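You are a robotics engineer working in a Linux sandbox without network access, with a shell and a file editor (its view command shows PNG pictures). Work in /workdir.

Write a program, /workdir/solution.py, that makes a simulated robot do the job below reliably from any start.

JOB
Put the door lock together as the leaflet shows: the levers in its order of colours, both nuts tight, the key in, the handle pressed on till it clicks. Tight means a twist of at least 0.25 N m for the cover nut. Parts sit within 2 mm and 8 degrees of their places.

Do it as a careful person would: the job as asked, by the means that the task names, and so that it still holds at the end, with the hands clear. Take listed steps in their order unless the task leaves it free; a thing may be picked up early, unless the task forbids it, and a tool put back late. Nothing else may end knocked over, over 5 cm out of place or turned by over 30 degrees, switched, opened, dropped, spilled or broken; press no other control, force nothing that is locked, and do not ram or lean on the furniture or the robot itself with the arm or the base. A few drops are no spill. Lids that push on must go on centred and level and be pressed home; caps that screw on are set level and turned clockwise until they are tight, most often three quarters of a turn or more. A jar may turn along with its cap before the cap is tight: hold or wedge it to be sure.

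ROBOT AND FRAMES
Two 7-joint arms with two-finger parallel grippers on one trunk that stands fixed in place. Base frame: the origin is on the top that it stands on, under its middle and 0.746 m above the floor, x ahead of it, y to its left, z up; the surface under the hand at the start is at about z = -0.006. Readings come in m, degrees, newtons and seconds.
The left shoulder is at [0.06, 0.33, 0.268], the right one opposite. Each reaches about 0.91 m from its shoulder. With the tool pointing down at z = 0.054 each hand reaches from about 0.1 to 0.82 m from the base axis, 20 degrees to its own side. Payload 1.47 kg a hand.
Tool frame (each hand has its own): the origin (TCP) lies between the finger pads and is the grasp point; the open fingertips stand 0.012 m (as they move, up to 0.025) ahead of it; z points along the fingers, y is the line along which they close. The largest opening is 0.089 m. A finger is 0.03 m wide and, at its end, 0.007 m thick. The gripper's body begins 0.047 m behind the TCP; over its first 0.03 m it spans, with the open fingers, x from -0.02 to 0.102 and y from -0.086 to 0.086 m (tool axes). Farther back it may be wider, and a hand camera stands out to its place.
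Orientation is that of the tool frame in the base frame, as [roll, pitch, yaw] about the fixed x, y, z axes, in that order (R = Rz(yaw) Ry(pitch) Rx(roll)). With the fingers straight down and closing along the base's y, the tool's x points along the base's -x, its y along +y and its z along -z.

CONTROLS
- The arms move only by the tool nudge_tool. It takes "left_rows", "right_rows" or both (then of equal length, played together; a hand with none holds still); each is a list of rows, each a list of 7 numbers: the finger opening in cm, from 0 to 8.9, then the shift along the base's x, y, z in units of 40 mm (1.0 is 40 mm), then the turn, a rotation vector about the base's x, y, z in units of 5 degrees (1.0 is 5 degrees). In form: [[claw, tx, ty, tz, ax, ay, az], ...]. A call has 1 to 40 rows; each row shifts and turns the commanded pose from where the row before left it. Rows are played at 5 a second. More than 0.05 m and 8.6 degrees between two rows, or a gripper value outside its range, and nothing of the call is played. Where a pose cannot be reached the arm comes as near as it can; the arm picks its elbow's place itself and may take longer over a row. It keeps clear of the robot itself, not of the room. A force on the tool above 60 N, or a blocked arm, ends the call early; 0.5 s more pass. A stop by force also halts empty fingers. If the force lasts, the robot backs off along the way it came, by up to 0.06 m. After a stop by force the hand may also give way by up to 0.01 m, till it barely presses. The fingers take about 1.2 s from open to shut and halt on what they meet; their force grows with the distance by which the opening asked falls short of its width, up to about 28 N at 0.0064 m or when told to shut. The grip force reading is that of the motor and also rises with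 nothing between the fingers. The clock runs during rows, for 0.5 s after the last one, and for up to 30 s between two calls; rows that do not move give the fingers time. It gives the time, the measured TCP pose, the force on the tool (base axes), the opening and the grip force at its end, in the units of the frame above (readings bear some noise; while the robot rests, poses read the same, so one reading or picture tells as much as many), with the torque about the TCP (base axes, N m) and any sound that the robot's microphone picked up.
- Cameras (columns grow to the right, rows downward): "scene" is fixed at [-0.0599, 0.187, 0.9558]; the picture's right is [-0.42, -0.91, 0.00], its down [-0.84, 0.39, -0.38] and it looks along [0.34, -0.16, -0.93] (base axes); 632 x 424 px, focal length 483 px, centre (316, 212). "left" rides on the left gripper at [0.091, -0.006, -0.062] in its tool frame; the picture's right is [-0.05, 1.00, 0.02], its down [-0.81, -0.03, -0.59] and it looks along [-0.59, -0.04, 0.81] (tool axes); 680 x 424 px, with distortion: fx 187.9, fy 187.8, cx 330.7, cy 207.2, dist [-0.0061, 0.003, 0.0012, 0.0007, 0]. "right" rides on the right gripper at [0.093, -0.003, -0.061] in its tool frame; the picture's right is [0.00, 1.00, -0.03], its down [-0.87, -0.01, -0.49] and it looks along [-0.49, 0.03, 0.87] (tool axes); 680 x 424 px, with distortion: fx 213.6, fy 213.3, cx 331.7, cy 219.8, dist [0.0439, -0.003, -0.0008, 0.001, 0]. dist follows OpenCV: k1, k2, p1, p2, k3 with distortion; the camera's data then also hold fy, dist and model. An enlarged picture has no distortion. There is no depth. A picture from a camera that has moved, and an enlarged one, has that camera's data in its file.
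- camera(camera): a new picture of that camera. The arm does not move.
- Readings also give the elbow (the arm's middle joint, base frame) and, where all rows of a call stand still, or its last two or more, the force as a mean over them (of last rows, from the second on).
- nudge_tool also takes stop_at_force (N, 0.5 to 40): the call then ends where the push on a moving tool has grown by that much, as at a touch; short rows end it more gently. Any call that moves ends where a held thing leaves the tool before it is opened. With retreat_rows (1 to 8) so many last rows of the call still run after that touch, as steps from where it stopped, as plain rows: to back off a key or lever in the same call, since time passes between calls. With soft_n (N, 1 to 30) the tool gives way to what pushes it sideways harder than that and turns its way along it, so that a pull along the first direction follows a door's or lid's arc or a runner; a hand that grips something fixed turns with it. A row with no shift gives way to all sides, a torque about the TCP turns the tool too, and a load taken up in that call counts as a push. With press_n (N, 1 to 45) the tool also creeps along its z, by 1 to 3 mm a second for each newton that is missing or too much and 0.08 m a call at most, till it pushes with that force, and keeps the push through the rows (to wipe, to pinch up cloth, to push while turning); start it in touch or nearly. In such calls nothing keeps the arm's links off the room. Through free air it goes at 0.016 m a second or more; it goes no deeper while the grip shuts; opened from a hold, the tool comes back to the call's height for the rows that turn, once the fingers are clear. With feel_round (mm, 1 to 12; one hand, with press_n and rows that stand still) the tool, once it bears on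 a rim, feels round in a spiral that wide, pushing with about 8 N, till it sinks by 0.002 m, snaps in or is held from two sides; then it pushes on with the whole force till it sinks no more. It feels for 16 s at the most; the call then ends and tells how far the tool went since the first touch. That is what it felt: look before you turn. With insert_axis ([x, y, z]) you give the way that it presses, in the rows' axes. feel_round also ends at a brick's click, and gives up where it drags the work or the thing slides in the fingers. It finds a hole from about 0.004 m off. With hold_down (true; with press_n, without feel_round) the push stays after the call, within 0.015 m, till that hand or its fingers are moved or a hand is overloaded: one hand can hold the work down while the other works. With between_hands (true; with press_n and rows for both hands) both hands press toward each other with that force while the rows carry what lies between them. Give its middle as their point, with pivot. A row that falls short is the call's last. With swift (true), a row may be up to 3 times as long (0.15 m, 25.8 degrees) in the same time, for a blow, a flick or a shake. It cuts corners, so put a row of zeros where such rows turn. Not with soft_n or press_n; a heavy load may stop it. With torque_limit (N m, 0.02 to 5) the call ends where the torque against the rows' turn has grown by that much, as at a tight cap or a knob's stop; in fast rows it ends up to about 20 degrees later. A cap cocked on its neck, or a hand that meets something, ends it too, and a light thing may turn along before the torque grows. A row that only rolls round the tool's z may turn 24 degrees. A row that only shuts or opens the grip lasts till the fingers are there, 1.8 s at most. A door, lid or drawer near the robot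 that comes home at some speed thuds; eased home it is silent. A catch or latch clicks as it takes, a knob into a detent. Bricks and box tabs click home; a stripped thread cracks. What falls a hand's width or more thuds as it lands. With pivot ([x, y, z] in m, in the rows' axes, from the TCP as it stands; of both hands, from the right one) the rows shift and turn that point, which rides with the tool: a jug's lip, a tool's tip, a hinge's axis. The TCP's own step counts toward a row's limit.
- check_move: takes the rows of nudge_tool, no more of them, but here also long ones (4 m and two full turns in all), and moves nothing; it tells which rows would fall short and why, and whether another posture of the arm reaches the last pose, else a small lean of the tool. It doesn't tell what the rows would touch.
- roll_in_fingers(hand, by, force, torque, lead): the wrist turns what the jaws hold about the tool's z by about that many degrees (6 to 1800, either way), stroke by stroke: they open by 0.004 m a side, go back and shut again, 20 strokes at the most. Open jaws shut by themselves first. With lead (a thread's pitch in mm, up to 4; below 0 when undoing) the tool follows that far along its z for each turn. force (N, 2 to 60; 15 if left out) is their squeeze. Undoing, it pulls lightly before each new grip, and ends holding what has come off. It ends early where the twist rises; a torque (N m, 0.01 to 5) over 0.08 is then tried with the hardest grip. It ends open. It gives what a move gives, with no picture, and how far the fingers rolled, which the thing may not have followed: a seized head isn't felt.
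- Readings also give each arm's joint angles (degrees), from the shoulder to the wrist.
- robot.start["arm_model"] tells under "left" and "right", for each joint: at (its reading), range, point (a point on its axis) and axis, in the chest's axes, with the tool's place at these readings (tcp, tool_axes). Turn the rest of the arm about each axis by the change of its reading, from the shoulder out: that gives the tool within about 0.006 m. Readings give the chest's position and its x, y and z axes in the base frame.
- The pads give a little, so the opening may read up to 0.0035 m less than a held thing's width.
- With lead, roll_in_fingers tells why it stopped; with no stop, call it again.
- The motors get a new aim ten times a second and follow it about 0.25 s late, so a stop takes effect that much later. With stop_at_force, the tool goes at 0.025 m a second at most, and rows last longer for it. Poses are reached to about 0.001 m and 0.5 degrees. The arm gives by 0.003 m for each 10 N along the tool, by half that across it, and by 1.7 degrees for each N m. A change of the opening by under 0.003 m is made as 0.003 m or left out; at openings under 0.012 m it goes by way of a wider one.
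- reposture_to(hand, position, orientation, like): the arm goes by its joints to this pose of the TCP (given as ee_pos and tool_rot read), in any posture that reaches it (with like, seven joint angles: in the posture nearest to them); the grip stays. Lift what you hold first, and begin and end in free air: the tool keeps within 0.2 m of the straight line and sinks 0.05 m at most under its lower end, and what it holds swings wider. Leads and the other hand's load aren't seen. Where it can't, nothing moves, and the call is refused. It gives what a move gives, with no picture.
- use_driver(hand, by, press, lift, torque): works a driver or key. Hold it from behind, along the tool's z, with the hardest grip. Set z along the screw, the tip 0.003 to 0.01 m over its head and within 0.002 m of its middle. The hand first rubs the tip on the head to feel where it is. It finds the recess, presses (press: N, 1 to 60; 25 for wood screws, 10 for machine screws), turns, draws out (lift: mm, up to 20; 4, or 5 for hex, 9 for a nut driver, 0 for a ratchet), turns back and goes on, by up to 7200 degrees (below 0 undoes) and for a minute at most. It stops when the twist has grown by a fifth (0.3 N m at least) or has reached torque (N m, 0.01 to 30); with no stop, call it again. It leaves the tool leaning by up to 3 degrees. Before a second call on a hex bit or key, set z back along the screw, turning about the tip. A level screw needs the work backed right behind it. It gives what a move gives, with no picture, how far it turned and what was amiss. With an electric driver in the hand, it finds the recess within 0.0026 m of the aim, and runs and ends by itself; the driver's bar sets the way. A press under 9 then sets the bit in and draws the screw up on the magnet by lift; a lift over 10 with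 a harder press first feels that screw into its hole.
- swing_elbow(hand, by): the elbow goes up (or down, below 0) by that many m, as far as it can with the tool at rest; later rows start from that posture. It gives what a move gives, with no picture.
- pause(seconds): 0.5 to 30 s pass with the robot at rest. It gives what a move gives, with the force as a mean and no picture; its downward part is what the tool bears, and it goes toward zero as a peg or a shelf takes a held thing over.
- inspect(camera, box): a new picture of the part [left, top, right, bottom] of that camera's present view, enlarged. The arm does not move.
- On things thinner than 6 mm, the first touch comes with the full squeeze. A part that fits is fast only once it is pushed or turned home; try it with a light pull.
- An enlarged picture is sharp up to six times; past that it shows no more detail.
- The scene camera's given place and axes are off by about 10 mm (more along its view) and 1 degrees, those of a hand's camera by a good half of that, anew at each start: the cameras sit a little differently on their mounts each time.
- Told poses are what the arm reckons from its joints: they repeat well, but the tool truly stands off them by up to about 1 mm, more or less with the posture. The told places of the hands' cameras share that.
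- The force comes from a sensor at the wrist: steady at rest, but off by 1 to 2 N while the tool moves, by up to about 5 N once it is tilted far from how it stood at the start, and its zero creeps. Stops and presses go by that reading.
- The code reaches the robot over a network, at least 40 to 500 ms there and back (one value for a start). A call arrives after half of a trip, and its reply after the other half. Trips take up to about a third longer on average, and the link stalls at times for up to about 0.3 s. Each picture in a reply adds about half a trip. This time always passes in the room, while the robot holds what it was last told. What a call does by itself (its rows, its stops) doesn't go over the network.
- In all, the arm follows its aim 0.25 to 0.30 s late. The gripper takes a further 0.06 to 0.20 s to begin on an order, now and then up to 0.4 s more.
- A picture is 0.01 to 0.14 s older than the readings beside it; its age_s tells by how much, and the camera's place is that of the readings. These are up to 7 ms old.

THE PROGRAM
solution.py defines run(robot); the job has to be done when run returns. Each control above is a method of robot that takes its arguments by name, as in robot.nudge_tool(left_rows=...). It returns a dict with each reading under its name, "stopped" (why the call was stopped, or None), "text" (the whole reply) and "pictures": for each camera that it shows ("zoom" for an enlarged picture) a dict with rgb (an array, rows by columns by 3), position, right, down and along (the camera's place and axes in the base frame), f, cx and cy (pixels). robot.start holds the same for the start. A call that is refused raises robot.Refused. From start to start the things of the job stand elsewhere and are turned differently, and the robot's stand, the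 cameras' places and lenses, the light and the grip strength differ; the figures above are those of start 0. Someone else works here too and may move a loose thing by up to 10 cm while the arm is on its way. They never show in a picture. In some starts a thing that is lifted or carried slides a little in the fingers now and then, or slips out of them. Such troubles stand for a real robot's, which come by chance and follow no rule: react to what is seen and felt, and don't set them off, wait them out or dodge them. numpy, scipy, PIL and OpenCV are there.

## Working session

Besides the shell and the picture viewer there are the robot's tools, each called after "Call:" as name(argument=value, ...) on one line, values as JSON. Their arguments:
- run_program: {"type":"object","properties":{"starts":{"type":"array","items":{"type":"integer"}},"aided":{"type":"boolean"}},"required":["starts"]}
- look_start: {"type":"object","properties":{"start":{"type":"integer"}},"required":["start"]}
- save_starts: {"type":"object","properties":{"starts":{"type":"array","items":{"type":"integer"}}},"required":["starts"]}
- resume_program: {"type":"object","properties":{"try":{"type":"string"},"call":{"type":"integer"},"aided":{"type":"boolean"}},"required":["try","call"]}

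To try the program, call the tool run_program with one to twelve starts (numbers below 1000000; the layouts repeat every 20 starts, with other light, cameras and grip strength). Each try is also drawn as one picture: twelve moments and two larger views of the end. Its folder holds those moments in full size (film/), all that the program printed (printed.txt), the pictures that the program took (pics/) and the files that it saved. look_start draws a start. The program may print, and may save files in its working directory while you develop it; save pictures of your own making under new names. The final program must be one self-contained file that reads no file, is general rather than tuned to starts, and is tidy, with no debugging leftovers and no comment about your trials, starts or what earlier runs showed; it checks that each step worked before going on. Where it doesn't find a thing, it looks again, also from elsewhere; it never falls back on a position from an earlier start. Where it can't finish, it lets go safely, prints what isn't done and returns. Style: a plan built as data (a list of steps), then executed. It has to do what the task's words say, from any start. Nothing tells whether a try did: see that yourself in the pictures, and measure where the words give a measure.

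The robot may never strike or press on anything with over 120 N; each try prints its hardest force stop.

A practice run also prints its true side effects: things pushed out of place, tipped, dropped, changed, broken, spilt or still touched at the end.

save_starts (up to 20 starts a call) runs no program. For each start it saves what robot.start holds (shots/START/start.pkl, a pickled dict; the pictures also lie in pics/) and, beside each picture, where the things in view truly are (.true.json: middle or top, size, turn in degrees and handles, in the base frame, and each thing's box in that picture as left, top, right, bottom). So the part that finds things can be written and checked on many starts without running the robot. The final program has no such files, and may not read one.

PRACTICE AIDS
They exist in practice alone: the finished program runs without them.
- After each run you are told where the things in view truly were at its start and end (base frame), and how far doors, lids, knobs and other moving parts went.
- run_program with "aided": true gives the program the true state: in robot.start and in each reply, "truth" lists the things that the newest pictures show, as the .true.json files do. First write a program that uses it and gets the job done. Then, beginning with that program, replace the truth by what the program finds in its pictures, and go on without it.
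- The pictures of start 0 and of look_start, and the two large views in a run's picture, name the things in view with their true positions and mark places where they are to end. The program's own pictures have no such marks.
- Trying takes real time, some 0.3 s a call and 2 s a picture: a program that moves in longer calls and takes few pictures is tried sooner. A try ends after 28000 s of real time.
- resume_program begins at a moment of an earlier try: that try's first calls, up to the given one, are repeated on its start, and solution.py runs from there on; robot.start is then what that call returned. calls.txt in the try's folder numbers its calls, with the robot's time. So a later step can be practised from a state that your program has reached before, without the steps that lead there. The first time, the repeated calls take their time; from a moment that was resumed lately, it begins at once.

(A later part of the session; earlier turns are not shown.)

```bash
cd /workdir; cat src/50_*.py src/55_*.py
```

```text
# ---------------------------------------------------------------- room for the arms

CLUTTER, RACKS = 85.0, 18.0
HOVER = 100.0
BODY_MARGIN, FLANGE_MARGIN, BASE_ROOM = 18.0, 130.0, 92.0
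FINGER_EDGES = np.array([(*corner, z) for corner in rectangle(-15, 15, -20, 20) for z in range(24, -20, -6)])
UNSEEN_LEAFLET = pose(430, 0, 0, -90) @ LEAFLET_SLOPE, (-900, 0, -300), (900, 330, 0)
HOME = {"left": np.array([5.0, -20, 0, 70, 0, 130, 0]), "right": np.array([-40.0, -35, 20, 80, 0, 135, 0])}
PARKED = {hand: arm_spheres(other, HOME[other])[:2] for hand, other in (HANDS, HANDS[::-1])}


def sphere_gap(centres, radii, others, other_radii, axis=(-1, -2)):
    """The least gap between two sets of spheres; with axis -1, for each of the first set."""
    squares = ((centres ** 2).sum(-1)[..., None] + (others ** 2).sum(-1)[..., None, :]
               - 2 * centres @ np.swapaxes(others, -1, -2))
    return (np.sqrt(np.maximum(squares, 0)) - radii[:, None] - other_radii).min(axis)


def from_base(points):
    """The level way to each point from the axis of the nearer arm's base."""
    return points[..., :2] - np.where(points[..., 1:2] > 0, SHOULDER["left"][:2], SHOULDER["right"][:2])


def trespass(tool):
    """How far the fingers are inside the zone that the robot keeps free round a base; it is narrower at the table."""
    points = carried(tool, FINGER_EDGES)
    way, flare = from_base(points), np.interp(points[..., 2], (0, 35, 90, 120), (-35, 0, 0, 9))
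    return (66.5 + 19 * np.maximum(unit(way)[..., 0], 0.6) + flare - norm(way)).max(-1)


def skirting(tool):
    """A tool pose, shifted out of that zone."""
    return pose(*unit(from_base(apply(tool, (0, 0, 24)))) * max(trespass(tool) + 1.5, 0)) @ tool


def joint_path(*stations):
    return np.vstack([np.linspace(a, b, int(np.abs(b - a).max() / 5) + 3) for a, b in itertools.pairwise(stations)])


@dataclass
class Room:
    """What the arms keep clear of. Walls are taken to stand just beyond what has been seen of the table."""
    table: float = -5.0
    right: float = -440.0
    back: float = 660.0
    blocks: dict = field(default_factory=lambda: {"leaflet": UNSEEN_LEAFLET})
    refused: dict = field(default_factory=lambda: {hand: [] for hand in HANDS})

    def distance(self, points):
        pole = norm(points[..., :2] - (-40, 0)) - np.where(points[..., 2] < 110, 65, 45)
        gaps = [points[..., 1] - self.right, self.back - points[..., 0], pole]
        return np.min(gaps + [box_distance(apply(inv(T), points), *ends) for T, *ends in self.blocks.values()], axis=0)

    def clearance(self, hand, q, load=None):
        """How near an arm comes to the room or the robot. A load, as points on the tool, also clears the clutter."""
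        (centres, radii, links), tool = arm_spheres(hand, q), link_poses(hand, q)[-1]
        arm, near, far = (links > 0) & (links < 8), links < 2, links > 4
        over_table = centres[..., 2] - self.table - np.where(links < 7, CLUTTER, RACKS)
        to_robot = np.minimum(sphere_gap(centres[..., far, :], radii[far], centres[..., near, :], radii[near]),
                              sphere_gap(centres, radii, *PARKED[hand]))
        gaps = [(self.distance(centres) - radii)[..., arm].min(-1),
                3 * (norm(from_base(centres[..., -2, :])) - FLANGE_MARGIN), -40 * trespass(tool),
                ((over_table - radii) * np.where(links < 7, 1, 3))[..., arm].min(-1),
                np.maximum(to_robot - BODY_MARGIN, to_robot / 2)]
        if load is not None:
            points = carried(tool, load)
            gaps += [self.distance(points).min(-1), 4 * (points[..., 2].min(-1) - self.table - CLUTTER),
                     sphere_gap(points, np.zeros(len(load)), centres[..., near, :], radii[near])]
        return np.min(gaps, axis=0)

    def strain(self, hand, q):
        """How awkward each posture is; infinite where it would touch something."""
        gap = self.clearance(hand, q)
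        spare = np.c_[np.minimum(q - JOINT_LOW, JOINT_HIGH - q), q[:, 3] - 23]
        cost = (q[:, 2] ** 2 + q[:, 4] ** 2) / 80 ** 2 + (5 * np.exp(-spare / 12) + 50 * np.exp(-spare / 4)).sum(1)
        cost += 8 * np.exp(-gap / 20) + 40 * np.exp(-gap / 6)
        for posture in self.refused[hand]:
            cost += np.select([norm((q - posture)[:, :6]) < near for near in (15, 30)], (np.inf, 20))
        return np.where(gap > 5, cost, np.inf)

    def best_posture(self, hand, high, low=None, wrist=1):
        """The strain and joint angles at tool pose `high`, from which the tool can go straight on to `low`.

        The wrist should bend to the side that the sign of `wrist` tells: bending it over swings the tool wide.
        """
        q = postures(hand, skirting(high))
        below = q if low is None else postures(hand, low)
        if not len(q) or not len(below):
            return np.inf, None
        jump = np.abs(q[:, None] - below)[..., [0, 2, 4, 6]].max(-1)
        cost = (self.strain(hand, q) + (self.strain(hand, below) + (jump / 25) ** 4).min(1)) / 2
        cost += 25 * (wrist * q[:, 5] < 0)
        return cost.min(), q[cost.argmin()]


def route(room, hand, start, goal, load, other=None):
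    """Postures that lead from start to goal, each reached by turning all joints evenly, or None."""
    def gaps(q):
        gap = room.clearance(hand, q, load)
        return gap if other is None else np.minimum(gap, sphere_gap(*arm_spheres(hand, q)[:2], *other))

    def free(a, b):
        path = joint_path(a, b)
        trail = link_poses(hand, path)[-1][:, :3, 3]
        chord = np.linspace(trail[0], trail[-1], 20)
        if norm(trail[:, None] - chord).min(1).max() > 170 or trail[:, 2].min() < chord[:, 2].min() - 40:
            return False
        gap = gaps(path)
        gone = np.arange(len(gap)) - 2
        return np.all(gap >= np.minimum(15, np.minimum(gap[0] + gone, gap[-1] + gone[::-1])))

    if other is not None and sphere_gap(*arm_spheres(hand, goal)[:2], *other) < 0:
        return None
    if free(start, goal):
        return [goal]
    lifts = np.array([(0, -up, 0, -out, 0, up + out, 0) for up, out in ((6, 0), (3, 10), (15, 0), (10, 20), (25, -10))])
    lifted = (np.linspace(start, goal, 5)[:, None] + lifts).reshape(-1, 7)
    scatter = np.random.default_rng(0).normal(size=(24, *lifted.shape)) * np.linspace(5, 40, 24)[:, None, None]
    vias = np.vstack([lifted, np.r_[start[:6], goal[6]], np.r_[goal[:6], start[6]], *(lifted + scatter)])
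    vias = np.clip(vias, JOINT_LOW + 10, JOINT_HIGH - 10)
    trees = [[start]], [[goal]]
    for via in vias[gaps(vias) > 15]:
        nearest = [sorted(tree, key=lambda way: 40 * len(way) + norm(way[-1] - via))[:3] for tree in trees]
        out, back = ways = [next((way + [via] for way in some if free(way[-1], via)), None) for some in nearest]
        if out and back:
            return out[1:] + back[-2::-1]
        for tree, way in zip(trees, ways):
            tree += [way] if way else []
    return None
# ---------------------------------------------------------------- driving an arm

WIDE_OPEN = 89.0
BARE_HAND = np.array([(x, y, 25.0) for x in (-16, 16) for y in (-45, 45)] + [(102, 0, -47)])


class Setback(Exception):
    """Something went wrong that a fresh attempt may mend."""


def camera_pose(picture):
    T = pose(*1000 * np.asarray(picture["position"]))
    T[:3, :3] = Rotation.from_matrix(np.c_[picture["right"], picture["down"], picture["along"]]).as_matrix()
    return T


class Arm:
    """One arm with its gripper and its camera."""

    def __init__(self, robot, hand, readings, room):
        self.robot, self.hand, self.readings, self.room = robot, hand, readings, room
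        self.other = self.part = self.hold = self.held = self.source = None
        self.aim = self.tool = self.told_pose()
        self.station, self.offers = self.joints, 0
        self.opening, self.calibrated, self.pressing, self.clicked = WIDE_OPEN, False, False, False
        self.lens = robot.camera(camera=hand)["pictures"][hand]
        self.told_mount = self.mount = inv(self.tool) @ camera_pose(self.lens)

    def reading(self, name):
        return np.array(self.readings[f"{self.hand}_{name}"], float)

    def told_pose(self):
        T = pose(*1000 * self.reading("ee_pos"))
        T[:3, :3] = Rotation.from_euler("xyz", self.reading("tool_rot"), degrees=True).as_matrix()
        return T

    @property
    def joints(self):
        return self.reading("joint angles") * JOINT_SIGN[self.hand]

    @property
    def gap(self):
        return 1000 * float(self.reading("finger_gap"))

    @property
    def holding(self):
        return self.part is not None and self.gap > max(self.hold.width - 4 - 3 * self.hold.spare, self.opening + 1.2)

    @property
    def load(self):
        """Points of the hand and of what it holds, in the tool's frame."""
        return BARE_HAND if self.part is None else np.vstack([BARE_HAND, apply(self.held, self.part.shape.sample(40))])

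    @property
    def fingers(self):
        return draw_fingers(self.gap).moved(self.tool)

    @property
    def spheres(self):
        """Centres and radii of the spheres that enclose the arm and what it holds."""
        centres, radii, _ = arm_spheres(self.hand, self.joints)
        points = apply(self.tool, self.load[len(BARE_HAND):])
        return np.vstack([centres, points]), np.r_[radii, np.full(len(points), 8)]

    def call(self, control, **arguments):
        try:
            reply = getattr(self.robot, control)(**arguments)
        except self.robot.Refused as refusal:
            raise Setback(f"the robot refused {control}: {refusal}") from refusal
        self.readings.update(reply)
        self.tool = self.told_pose()
        self.clicked |= bool(re.search("heard.*(snap|click)", reply["text"]))
        return reply

    def steer(self, *targets, step=25.0, turn=8.0, **options):
        """Leads the aim through the tool poses, straight but for the bases, by at most `step` and `turn` a row."""
        rows, targets = [], [skirting(target) for target in targets]
        for a, b in itertools.pairwise((self.aim, *targets)):
            shift, swing = b[:3, 3] - a[:3, 3], turn_of(b @ inv(a))
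            n = int(max(norm(shift) / step, norm(swing) / turn)) + 1
            trail = [skirting(pose(*shift * k / n) @ a @ twist(np.r_[0, 0, 0, turn_of(inv(a) @ b) * k / n]))[:3, 3]
                     for k in range(1, n)]
            for stride in np.diff([a[:3, 3], *trail, b[:3, 3]], axis=0):
                rows.append([self.opening / 10, *(stride / 40).tolist(), *(swing / 5 / n).tolist()])
        for first in range(0, len(rows), 40):
            reply = self.call("nudge_tool", **{f"{self.hand}_rows": rows[first:first + 40]}, **options)
            if reply["stopped"]:
                break
        self.aim = targets[-1]
        return reply

    def move(self, *targets, step=25.0, turn=8.0, **options):
        """Goes through the tool poses, and checks that the hand has followed."""
        reply = self.steer(*targets, step=step, turn=turn, **options)
        miss = np.inf if reply["stopped"] or "press_n" in options else norm((self.tool - self.aim)[:3, 3])
        if miss > 10 or "out of reach" in reply["text"]:
            self.aim = self.tool
        if miss > 20 and (miss < np.inf or not options):
            self.room.refused[self.hand] += [self.station, self.joints]
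            raise Setback(f"the {self.hand} hand did not get there: {reply['stopped'] or 'out of reach'}")
        return reply

    def creep(self, target, force=4.0, step=1.0):
        """Goes toward a pose until it touches something; tells whether it did."""
        return bool(self.move(target, step=step, stop_at_force=force)["stopped"])

    def lower(self, depth, force=4.0, step=1.0):
        return self.creep(pose(z=-depth) @ self.aim, force, step)

    def weigh(self):
        self.call("pause", seconds=0.6)
        return -self.reading("ft_force")[2]

    def press(self, force, rows=1, *targets, **options):
        """Pushes straight down for some rows, and on the way through any further poses."""
        self.pressing = True
        self.move(*[self.aim] * rows, *targets, press_n=force, insert_axis=[0, 0, -1], **options)

    def push_till_click(self, forces):
        """Pushes with one force after another until it clicks or the fingers slide off, then eases off."""
        start, tare = self.aim, self.reading("ft_force")
        for force in forces:
            if self.clicked or norm((self.tool - start)[:3, 3]) > 10:
                break
            lack = force + self.reading("ft_force") - tare
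            self.steer(pose(*np.clip(lack / 2, -2, 2)) @ self.aim, stop_at_force=15)
        self.move(start, pose(z=10) @ start, step=3)

    def lift_off(self):
        """Ends a push; the arm has sprung under it, so the tool only follows after a while."""
        start = self.tool[2, 3]
        for _ in range(8):
            if self.pressing:
                self.move(pose(z=15) @ self.aim, step=5)
                self.pressing = self.tool[2, 3] < start + 10

    def rise(self):
        """Lifts the hand and its load straight up, clear of the things on the table."""
        self.lift_off()
        lack = self.room.table + HOVER - apply(self.aim, self.load)[:, 2].min()
        if lack > 1:
            self.move(*(pose(z=lack * share) @ self.aim for share in np.linspace(0.2, 1, int(lack / 15) + 2) ** 2))

    def grip(self, opening):
        if opening != self.opening:
            self.opening = float(opening)
            self.call("nudge_tool", **{f"{self.hand}_rows": [[self.opening / 10] + [0.0] * 6]})

    def reposture(self, q):
        """Turns the joints evenly to a posture; tells whether the robot would."""
        T = link_poses(self.hand, q)[-1]
        try:
            reply = self.call("reposture_to", hand=self.hand, position=(T[:3, 3] / 1000).tolist(),
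                              orientation=Rotation.from_matrix(T[:3, :3]).as_euler("xyz", degrees=True).tolist(),
                              like=(q * JOINT_SIGN[self.hand]).tolist())
        except Setback:
            return False
        self.aim = self.tool if reply["stopped"] else T
        if reply["stopped"]:
            raise Setback(f"the {self.hand} arm was stopped: {reply['stopped']}")
        return True

    def follow(self, stations):
        """Goes through postures. A refused stretch is taken in short steps, close to a base by straight ones."""
        for goal in itertools.filterfalse(self.reposture, stations):
            steps = np.linspace(self.joints, goal, int(norm(goal - self.joints) / 30) + 2)[1:]
            for q in itertools.filterfalse(self.reposture, steps):
                self.move(link_poses(self.hand, q)[-1])
                if norm(q - self.joints) > 40:
                    raise Setback(f"the {self.hand} arm does not get into its posture")

    def go(self, goal):
        """Goes to a posture through free air; one that it cannot get to is shunned from then on."""
        stations, self.station = route(self.room, self.hand, self.joints, goal, self.load, self.other.spheres), goal
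        try:
            if not stations:
                raise Setback(f"the {self.hand} arm finds no free way")
            self.follow(stations)
        except Setback:
            self.room.refused[self.hand].append(goal)
            raise

    def park(self):
        if norm(self.joints - HOME[self.hand]) > 20:
            self.go(HOME[self.hand])

    def travel(self, goal):
        """Goes to a posture once the other arm is out of the way."""
        self.other.park()
        self.go(goal)

    def look(self, points, margin=1.1):
        """An enlarged picture that holds as many of the points as the camera sees."""
        lens = self.lens
        ahead = apply(inv(self.tool @ self.mount), points)
        ahead = np.clip(ahead / np.maximum(ahead[:, 2:], 1), -2, 2)
        matrix = np.array([[lens["f"], 0, lens["cx"]], [0, lens.get("fy", lens["f"]), lens["cy"]], [0, 0, 1]])
        uv = cv2.projectPoints(ahead, np.zeros(3), np.zeros(3), matrix, np.array(lens.get("dist", [0] * 5), float))[0]
        size = np.array(lens["rgb"].shape[1::-1])
        low, high = np.clip([uv.min((0, 1)), uv.max((0, 1))], 0, size)
        half = size * np.clip(margin * ((high - low) / size).max(), 1 / 6, 0.9) / 2
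        middle = np.clip((low + high) / 2, half, size - half)
        frame = np.rint(np.r_[middle - half, middle + half]).astype(int).tolist()
        picture = self.call("inspect", camera=self.hand, box=frame)["pictures"]["zoom"]
        self.tool = tool = camera_pose(picture) @ inv(self.told_mount)
        return View(picture["rgb"], tool @ self.mount, picture["f"], np.array([picture["cx"], picture["cy"]]) - 0.5,
                    (self.fingers + self.other.fingers).weighted(0), tool)

    def calibrate(self):
        """Finds how the camera truly sits on the hand from pictures of the fingers."""
        if self.calibrated:
            return
        self.grip(WIDE_OPEN)
        fingers = draw_fingers(self.gap)
        points = fingers.edges[:, :3]
        views = [replace(self.look(apply(self.tool, points[side * points[:, 1] > 0]), 1.4), screens=Shape())
                 for side in (-1, 1)]
        tool, slack = views[-1].tool, (4, 4, 4, 0.6, 0.6, 0.6)
        starts = (tool @ pose(*shift) for shift in itertools.product((-9, -3, 3, 9), repeat=3))
        best = max((fit(fingers, start, views, slack, 8) for start in starts), key=lambda f: f.score)
        best = fit(fingers, best.pose, views, slack, 1)
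        if best.score < 0.55:
            raise Setback(f"the {self.hand} camera cannot make out the fingers")
        self.mount, self.calibrated = inv(best.pose) @ tool @ self.mount, True
```

```bash
cd /workdir; cat src/60_*.py src/75_*.py
```

```text
# ---------------------------------------------------------------- the parts, their grips and their seats

LEVER_HUES = {"red": 355, "yellow": 45, "green": 120, "blue": 222}
LEVERS = [f"{which} lever" for which in ("first", "second", "third", "fourth")]
LEVER_LABEL = np.array([(x, y, LEVER_THICKNESS) for x in range(11, 22, 2) for y in range(-4, 7, 2)])
UP, ACROSS = pose(), pose(yaw=90)
X_UP, X_DOWN, Y_UP, Y_DOWN = rotation(1, -90), rotation(1, 90), rotation(0, 90), rotation(0, -90)
LEAN_COSTS = {(0, 0): 0, (-20, 2): 10, (15, 2): 12, (-45, 2): 14, (28, 2): 18, (28, 4.5): 19, (1, 2): 22, (-1, 2): 22,
              (30, 19): 26}
END_ON_COSTS = {(-20, 2): 22, (-45, 2): 45}


@dataclass
class Grip:
    """The point between the fingertips and the tool's heading, in a part's frame, and the width that is held.

    A tool that leans, toward its camera if by more than zero, has the fingers' lower corners beside that point.
    A grip has a cost if it keeps the camera from seeing what matters. A spare one cannot bring the part to its seat.
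    """
    frame: np.ndarray
    width: float
    lean: float = 0.0
    beside: float = 0.0
    cost: float = 0.0
    spare: bool = False

    @property
    def slant(self):
        """How much lower the fingers' ends are at those corners than at the part."""
        return max(self.beside - 2, 0) * np.tan(np.radians(abs(self.lean)))

    @property
    def sunk(self):
        """How far the corners are below the point, which only a tall part has room for."""
        return np.clip(self.frame[2, 3] - 10, 0, self.slant)

    @property
    def tool(self):
        side = np.sign(self.lean)
        leaning = pose(self.beside * side, 0, 4 - self.sunk) @ rotation(1, self.lean) @ pose(-11.85 * side, 0, -4)
        return self.frame @ leaning @ DOWN @ pose(z=-fingertip(self.width))

    def raised(self, height):
        return pose(*self.frame[:3, 2] * height) @ self.tool

    def lowest(self, place):
        """How low the fingers' rounded corners come when the part is at a place."""
        corners = [(*xy, fingertip(self.width) - 4) for xy in rectangle(-11.85, 11.85, -self.width / 2, self.width / 2)]
        return apply(place @ self.tool, corners)[:, 2].min() - 4

    def room(self, place, points):
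        """How near the open fingers come to the points; what they would shut on counts as in their way, too."""
        shut, wide = (leeway(place @ self.tool, self.width + slack, points) for slack in (0, 5))
        return min(shut, wide) if shut < -1.5 else wide

    def as_held(self, held):
        """The same grip on a part that has this pose in the tool's frame."""
        return replace(self, frame=inv(self.tool @ held) @ self.frame)

    def clears(self, other):
        """Whether the hand has room to open beside fingers that hold the same part in another grip."""
        return leeway(inv(other.tool) @ self.tool, self.width + 10, draw_fingers(other.width).surface()) > 2


def grips(point, width, *headings, cost=0.0):
    return [Grip(pose(*point, heading), width, cost=cost) for heading in headings]


def spares(point, depth, width, *attitudes):
    """Spare grips for a part that has fallen into these attitudes; the fingertips go some depth below the point."""
    return [Grip(pose(*point) @ inv(attitude) @ pose(z=-depth, yaw=heading), width, spare=True)
            for attitude in attitudes for heading in (0, 180)]


def pinches(points):
    """Where pads that come from above and close along y find two sides of a body facing each other.

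    Gives the point between the fingertips, the width there, and how far the hold is from the body's and pads' middles.
    """
    x, y, z = points.T
    for tip in {max(z.min() + 0.2, z.max() - depth) for depth in (5, 9, 14, 20, 28)}:
        for middle in np.arange(x.min() - 9, x.max() + 9, 3):
            between = y[(abs(x - middle) < 16) & (z > tip)]
            on_pads = (abs(x - middle) < 10.5) & (z > tip + 2.1)
            if on_pads.any():
                ends = between.min(), between.max()
                one, other = (points[on_pads & (abs(y - end) < 0.5)][:, ::2] for end in ends)
                facing = one[(norm(one[:, None] - other) < 1 + 0.15 * np.ptp(ends)).any(1)]
                if len(facing) and 2 < np.ptp(ends) < 70:
                    hold = facing[:, 0].mean()
                    yield (middle, np.mean(ends), tip), np.ptp(ends), abs(hold - x.mean()) + abs(hold - middle)


def resized(T, size):
    return pose(*T[:3, 3] * (size - 1)) @ T


@dataclass(eq=False)
class Part:
    """A thing on the table.

    seat: its place in the case's frame; entry: the height in that frame at which it may first touch on its way in;
    period: the turn after which it looks the same, 0 if it is round; rest: its height over the table at the start;
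    berth: middle and radius of the area on the stand where it waits; socketed: it stands in a hole there;
    drop: how far over its seat the fingers run out of room; mate: the part that it goes onto; wobble: how far it
    may lean; play: how far from its seat it may seem to be when it has been set in; weight: the most that it weighs;
    clarity: the share of its edges that pictures from several sides can agree on.
    """
    name: str
    shape: Shape
    seat: np.ndarray = field(default_factory=pose)
    entry: float = RIM
    grips: list = ()
    period: float = 360
    rest: float = 0.0
    berth: tuple = None
    socketed: bool = False
    drop: float = 0.0
    mate: str = None
    coiled: bool = False
    wobble: float = 0.4
    play: float = 2.0
    weight: float = 1.8
    clarity: float = 1.0
    colour: str = None
    place: np.ndarray = None
    home: np.ndarray = None
    fitted: np.ndarray = None
    lost: bool = True
    disturbed: bool = False
    hemmed_in: bool = False
    tried: tuple = ()

    def scaled(self, size):
        return replace(self, shape=self.shape.scaled(size), seat=resized(self.seat, size), entry=self.entry * size,
                       grips=[replace(g, frame=resized(g.frame, size), width=g.width * size) for g in self.grips],
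                       rest=self.rest * size, berth=self.berth and tuple(size * np.array(self.berth)))

    def span(self, grip):
        """How far it reaches below and above the fingertips."""
        heights = apply(inv(grip.frame), self.shape.surface())[:, 2]
        return -heights.min(), heights.max()

    def leaning_grips(self):
        """Its grips with each lean that leaves enough of it between the pads, and the rest clear of the hand."""
        costs = LEAN_COSTS | END_ON_COSTS if self.socketed else LEAN_COSTS
        leaning = (replace(grip, lean=lean, beside=beside, cost=grip.cost + cost)
                   for (lean, beside), cost in costs.items() for grip in self.grips)
        return [grip for grip in leaning if self.span(grip)[1] + grip.sunk - grip.slant > 2.3
                and not (grip.spare and (grip.slant or leeway(grip.tool, grip.width + 3, self.shape.surface()) < 0))]

    def improvised_grips(self):
        """Spare grips for it as it lies now, closing along one of its own axes or level."""
        axes = [axis for axis in self.place[:3, :3].T if abs(axis[2]) < 0.72]
        level = [apply(pose(yaw=yaw), unit(axes[0] * (1, 1, 0))) for yaw in range(0, 180, 15)]
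        for closing in axes + level:
            frame, ahead = pose(), unit(np.cross(closing, (0, 0, 1)))
            frame[:3, :3] = self.place[:3, :3].T @ np.c_[ahead, closing, np.cross(ahead, closing)]
            for point, width, off in pinches(self.shape.moved(inv(frame)).surface()):
                for heading in (0, 180):
                    yield Grip(frame @ pose(*point, heading), width, cost=10 + off / 2, spare=True)

    def improvised_pushes(self):
        """Where shut fingertips can come down on it as it lies now."""
        points = apply(self.place, self.shape.surface())
        for shift, yaw in itertools.product([(0, 0), *disc(8, n=8), *disc(16, n=12)], range(0, 360, 15)):
            frame = pose(*points.mean(0)[:2] + shift, 0, yaw)
            heights = points[box_distance(apply(inv(frame), points)[:, :2], (-12, -6), (12, 6)) < 0, 2]
            if len(heights) > 20:
                yield Grip(inv(self.place) @ frame @ pose(z=heights.max()), 0, cost=norm(shift) / 4)

    def takeovers(self, hold):
        """The grips with which one hand can take it from the other's hold."""
        for plain, yaw in itertools.product(self.leaning_grips, range(0, 360, self.period or 90)):
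            grip = replace(plain, frame=pose(yaw=yaw) @ plain.frame)
            if not grip.spare and grip.clears(hold) and hold.clears(grip):
                yield grip

    def laid(self, frame):
        """The pose in which it lies on the origin with one of its frames upright."""
        points = apply(inv(frame), self.shape.surface())
        return pose(*-(points.min(0) + points.max(0))[:2] / 2, -points[:, 2].min()) @ inv(frame)

    @property
    def attitudes(self):
        """Its poses on the origin with each side up that it can be gripped from."""
        return list({tuple(grip.frame[:3, 2].round(2)): self.laid(grip.frame) for grip in self.grips}.values())

    @property
    def tumbles(self):
        """Its turns with any side up, evenly spread."""
        return [rotation(0, tilt) @ pose(yaw=yaw) for tilt in range(0, 181, 18)
                for yaw in np.linspace(0, self.period, int(self.period / 20 * np.sin(np.radians(tilt))) + 1, False)]

    @property
    def fallen(self):
        """Whether it may have fallen, and then lie anyhow."""
        return self.disturbed and bool(self.grips)

    def alike(self, T):
        """The poses in which it looks as it does in T."""
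        return [T @ pose(yaw=yaw) for yaw in range(0, 360, self.period or 15)]

    def nearest(self, T, like):
        """Of the poses that look like T, the one that is turned most like another."""
        return min(self.alike(T), key=lambda option: abs(yaw_of(inv(option) @ like)))

    def seated(self, T):
        """Whether a pose in the case's frame is its seat."""
        off, point = inv(self.nearest(self.seat, T)) @ T, self.shape.middle * (not self.socketed)
        turn = max(tilt_of(off), abs(yaw_of(off)) if self.period else 0)
        return norm(apply(off, point) - point) < self.play and turn < 2.2 * self.play


COVER_GRIPS = grips((4, -5.8, 3.8), 15.13, 0, 180) + grips((7.7, -3, 3.8), 32.63, 90, -90)
LATCH_GRIPS = (grips((14.8, -1.5, 10.5), 29.63, 90, -90) + spares((9.6, 0, 18.8), 8, 26.48, UP)
               + spares((-32, 7.65, 3.75), 4, 5.2, DOWN) + spares((-32, 7.65, 3.75), 4, 7.5, Y_UP, Y_DOWN))
DEAD_BOLT_GRIPS = (grips((16.75, 0, 6), 33.5, 90, -90) + spares((14, 0, 19.1), 10, 29.12, UP)
                   + spares((-57, 0.95, 0), 6, 21.12, DOWN) + spares((-43, 0, 1.72), 7, 3.45, Y_UP, Y_DOWN))
LEVER_GRIPS = (grips((41, 0, 0.2), 24.9, 0, 180) + spares((3, 0, 1.37), 1.17, 24.2, DOWN)
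               + spares((22.8, 0, 1.37), 1.17, 60.75, ACROSS, ACROSS @ DOWN))
ROSE_GRIPS = grips((0, 0, 1.2), 40.6, 0) + spares((0, 0, 0), 6.6, 40.6, DOWN)[:1]
FOLLOWER_SIDES = X_UP @ pose(yaw=12), X_DOWN @ pose(yaw=-12)
FOLLOWER_GRIPS = (grips((0, 0, 16), 18.3, 0, 180) + grips((0, 0, 20), 18.3, *range(30, 360, 60))
                  + spares((0, 0, 0), 10, 18.3, ACROSS @ DOWN) + spares((0, 8.1, 6.5), 4, 34.3, *FOLLOWER_SIDES)
                  + spares((0, 0, 12.37), 3, 24.75, *(ACROSS @ side for side in FOLLOWER_SIDES)))
NUT_GRIPS = (grips((0, 0, 12), 22.9, 0) + spares((0, 0, 0), 7, 13.4, DOWN)[:1] + spares((0, 0, 0.8), 7, 13.4, X_UP)
             + spares((0, 0, 9.5), 5, 19, ACROSS @ X_UP) + spares((0, 0, 13), 5, 22.9, rotation(1, -60)))
HANDLE_GRIPS = (grips((-12, 0, 31), 17.8, 0) + grips((-12, 0, 31), 17.8, 180, cost=25)
                + spares((-65, 0, 44.75), 6, 17.8, Y_UP, Y_DOWN)
                + spares((0, 0, 5), 6, 18.5, ACROSS @ Y_UP, ACROSS @ Y_DOWN))
SPRING_GRIPS = grips((0, 0, -2), 27.4, 90) + spares((0, 0, 0), 2.6, 2 * SPRING_RADIUS, UP)[:1]
KEY_GRIPS = (grips((0, 0, 52), 4.6, 90) + grips((0, 0, 52), 4.6, -90, cost=5)
             + spares((0, -3.6, 11), 2.3, 12.9, X_UP, X_DOWN)
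             + spares((0, 0, 14), 2.8, 5.72, ACROSS @ Y_UP, ACROSS @ rotation(0, -81.3)))
SPINDLE_GRIPS = grips((0, 0, 43), 7.68, 0) + spares((0, 0, 10), 3, 7.68, X_UP)


def list_parts(size):
    parts = [
        Part("case", draw_case(), wobble=0.1),
        Part("stand", draw_stand(), wobble=0.1),
        Part("cover", draw_cover(), pose(z=RIM), 39.5, COVER_GRIPS, rest=15.5, weight=10),
        Part("latch bolt", draw_latch(), pose(56.4, 31.0, FLOOR), RIM, LATCH_GRIPS, weight=4.5),
        Part("dead bolt", draw_dead_bolt(), pose(52.2, -11.65, FLOOR), RIM, DEAD_BOLT_GRIPS, weight=6),
        *(Part(name, draw_lever(), pose(*PIVOT, 6.2 + layer * LEVER_THICKNESS), RIM, LEVER_GRIPS, rest=15)
          for layer, name in enumerate(LEVERS)),
        Part("rose", draw_rose(), pose(*HUB, LID), 59.4, ROSE_GRIPS, period=0, mate="spindle"),
        Part("follower", draw_follower(), pose(*HUB, FLOOR), RIM, FOLLOWER_GRIPS, play=2.7),
        *(Part(f"{which} nut", draw_nut(), pose(*stud, LID + THREAD), 39.5, NUT_GRIPS, period=0, play=3)
          for which, stud in zip(("first", "second"), STUDS)),
        Part("spacer", draw_spacer(), pose(*PIVOT, 17.2), RIM, grips((0, 0, 0.6), 15.56, 0), period=0),
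        Part("handle", draw_handle(), pose(*HUB, 35.4), 59.4, HANDLE_GRIPS, rest=STAND_TOP, berth=(15, 30, 40),
             mate="spindle", wobble=1.5, play=7, weight=3.5),
        Part("spring", draw_spring(), pose(41.7, 26.1, 14.1), 28, SPRING_GRIPS, period=180, rest=26.3,
             berth=(50, -16, 38), drop=9.4, coiled=True, play=7, clarity=0.8),
        Part("key", draw_key(), pose(*KEYWAY, FLOOR), LID, KEY_GRIPS, rest=2.9, berth=(-14.75, -18.35, 5),
             socketed=True, mate="cover", wobble=2, play=3.5, weight=0.5),
        Part("spindle", draw_spindle(), pose(*HUB, FLOOR), LID, SPINDLE_GRIPS, period=90, rest=2.9,
             berth=(-67.7, -18.3, 5), socketed=True, mate="follower", wobble=2, play=3, weight=0.5),
    ]
    return {part.name: part.scaled(size) for part in parts}


def colour_of(pixels):
    """The lever colour that the pixels show, if any."""
    if len(pixels):
        hue, saturation, _ = cv2.cvtColor(np.float32([[np.median(pixels, axis=0)]]), cv2.COLOR_RGB2HSV)[0, 0]
        if saturation > 0.08:
            return min(LEVER_HUES, key=lambda colour: abs(wrap(hue - LEVER_HUES[colour])))
    return None
# ---------------------------------------------------------------- tightening a nut

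TIGHT = 0.25
STROKE = 90


def pressing_tools(bench, nut):
    """Poses in which shut fingers, leaning away from the nut, hover over a corner of the cover."""
    points = bench.surroundings().surface()
    points = points[points[:, 2] > bench.room.table + LID + 3]
    body = list(itertools.product((-20, 102), (-45, 45), (-47, -100)))
    for corner in np.array(rectangle(-58, 58, -36, 36)):
        away = corner - nut.seat[:2, 3]
        for swing, lean, roll in itertools.product((-60, -30, 0, 30, 60), (20, 35, 50), range(0, 360, 30)):
            tool = (bench.case.place @ pose(*corner, LID + 16, np.degrees(np.arctan2(away[1], away[0])) + swing)
                    @ rotation(1, lean) @ DOWN @ pose(z=-fingertip(0), yaw=roll))
            if norm(away) > 60 and apply(tool, body)[:, 2].min() > bench.room.table + 42:
                if leeway(pose(z=-12) @ tool, 0, points) > 10:
                    yield tool


def choose_stances(bench, nut):
    """The stances of the arm that turns the nut and of the one that keeps the lock from turning."""
    home = bench.case.place @ pose(z=-THREAD) @ nut.seat
    turning, pressing = [T @ nut.grips[0].tool for T in nut.alike(home)], list(pressing_tools(bench, nut))
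    options = [team for arm in bench.arms
               for team in teams(stances(bench, arm, turning, roll=STROKE), stances(bench, arm.other, pressing))]
    for _, turner, holder in sorted(options, key=lambda option: option[0])[:30]:
        hand = holder.arm.hand
        if route(bench.room, hand, HOME[hand], holder.outside, BARE_HAND, turner.spheres):
            return turner, holder
    raise Setback(f"there is no room for both hands at the {nut.name}")


@contextlib.contextmanager
def taking(stance):
    """The arm comes to its stance, and leaves it by the way it came whatever happens there."""
    arm = stance.arm
    arm.go(stance.outside)
    outside, opening = arm.aim, arm.opening
    try:
        yield
    finally:
        arm.grip(opening)
        arm.lift_off()
        arm.move(outside)


def hold_down(arm, tool):
    """Presses on the cover with shut fingers; the push lasts until that hand moves again."""
    arm.move(pose(z=15) @ tool, tool, step=12)
    if not arm.lower(22, 4, 1.5):
        raise Setback("the cover is not under the fingers")
    arm.press(25, 8, hold_down=True)


def stroke(arm, nut, torque, turn=15.0):
    """Turns the nut by one stroke at most, and goes back open; tells whether the twist rose to the torque."""
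    start, opening = arm.aim, arm.opening
    arm.grip(0)
    if arm.gap < nut.grips[0].width - 4:
        raise Setback(f"the {nut.name} is not between the fingers")
    reply = arm.move(start @ pose(yaw=STROKE), turn=turn, torque_limit=torque)
    arm.grip(opening)
    arm.move(start, turn=8 if reply["stopped"] else 15)
    return "torque" in (reply["stopped"] or "")


def nut_height(bench, arm, nut):
    """Looks how far the nut still stands over the cover."""
    measure_loose(bench, arm, bench.case)
    guess = pose(*nut.seat[:2, 3], nut.fitted[2, 3])
    nut.fitted = measure_fitted(bench, arm, nut, guess, (0.2, 0.2, 2), (0, 0, 3, 0, 0, 0))
    return nut.fitted[2, 3] - LID * bench.size


def run_down(bench, arm, nut, tool):
    """Turns the nut until it bears on the cover, and on until the pads slip. The tool's pose is in the case's frame."""
    snug = False
    for _ in range(12):
        if nut_height(bench, arm, nut) < THREAD / 2 and snug:
            for _ in range(4):
                stroke(arm, nut, 2 * TIGHT, 8)
            if any(stroke(arm, nut, TIGHT) for _ in range(3)):
                return
        arm.move(bench.case.place @ tool @ pose(yaw=-STROKE / 2))
        snug = any(stroke(arm, nut, TIGHT) for _ in range(360 // STROKE))
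    raise Setback(f"the {nut.name} does not come tight")


def tighten(bench, nut):
    """One hand holds the lock down while the other turns the nut."""
    set_in(bench, nut)
    turner, holder = choose_stances(bench, nut)
    arm, to_case = turner.arm, inv(bench.case.place)
    arm.other.park()
    arm.other.grip(0)
    arm.calibrate()
    arm.grip(nut.grips[0].width + 10)
    with taking(turner):
        for over in (26, 0):
            nut_height(bench, arm, nut)
            arm.move(pose(z=over) @ bench.case.place @ to_case @ turner.tool, step=12)
        with taking(holder):
            hold_down(holder.arm, bench.case.place @ to_case @ holder.tool)
            run_down(bench, arm, nut, to_case @ turner.tool)
    measure_loose(bench, arm, bench.case)
```

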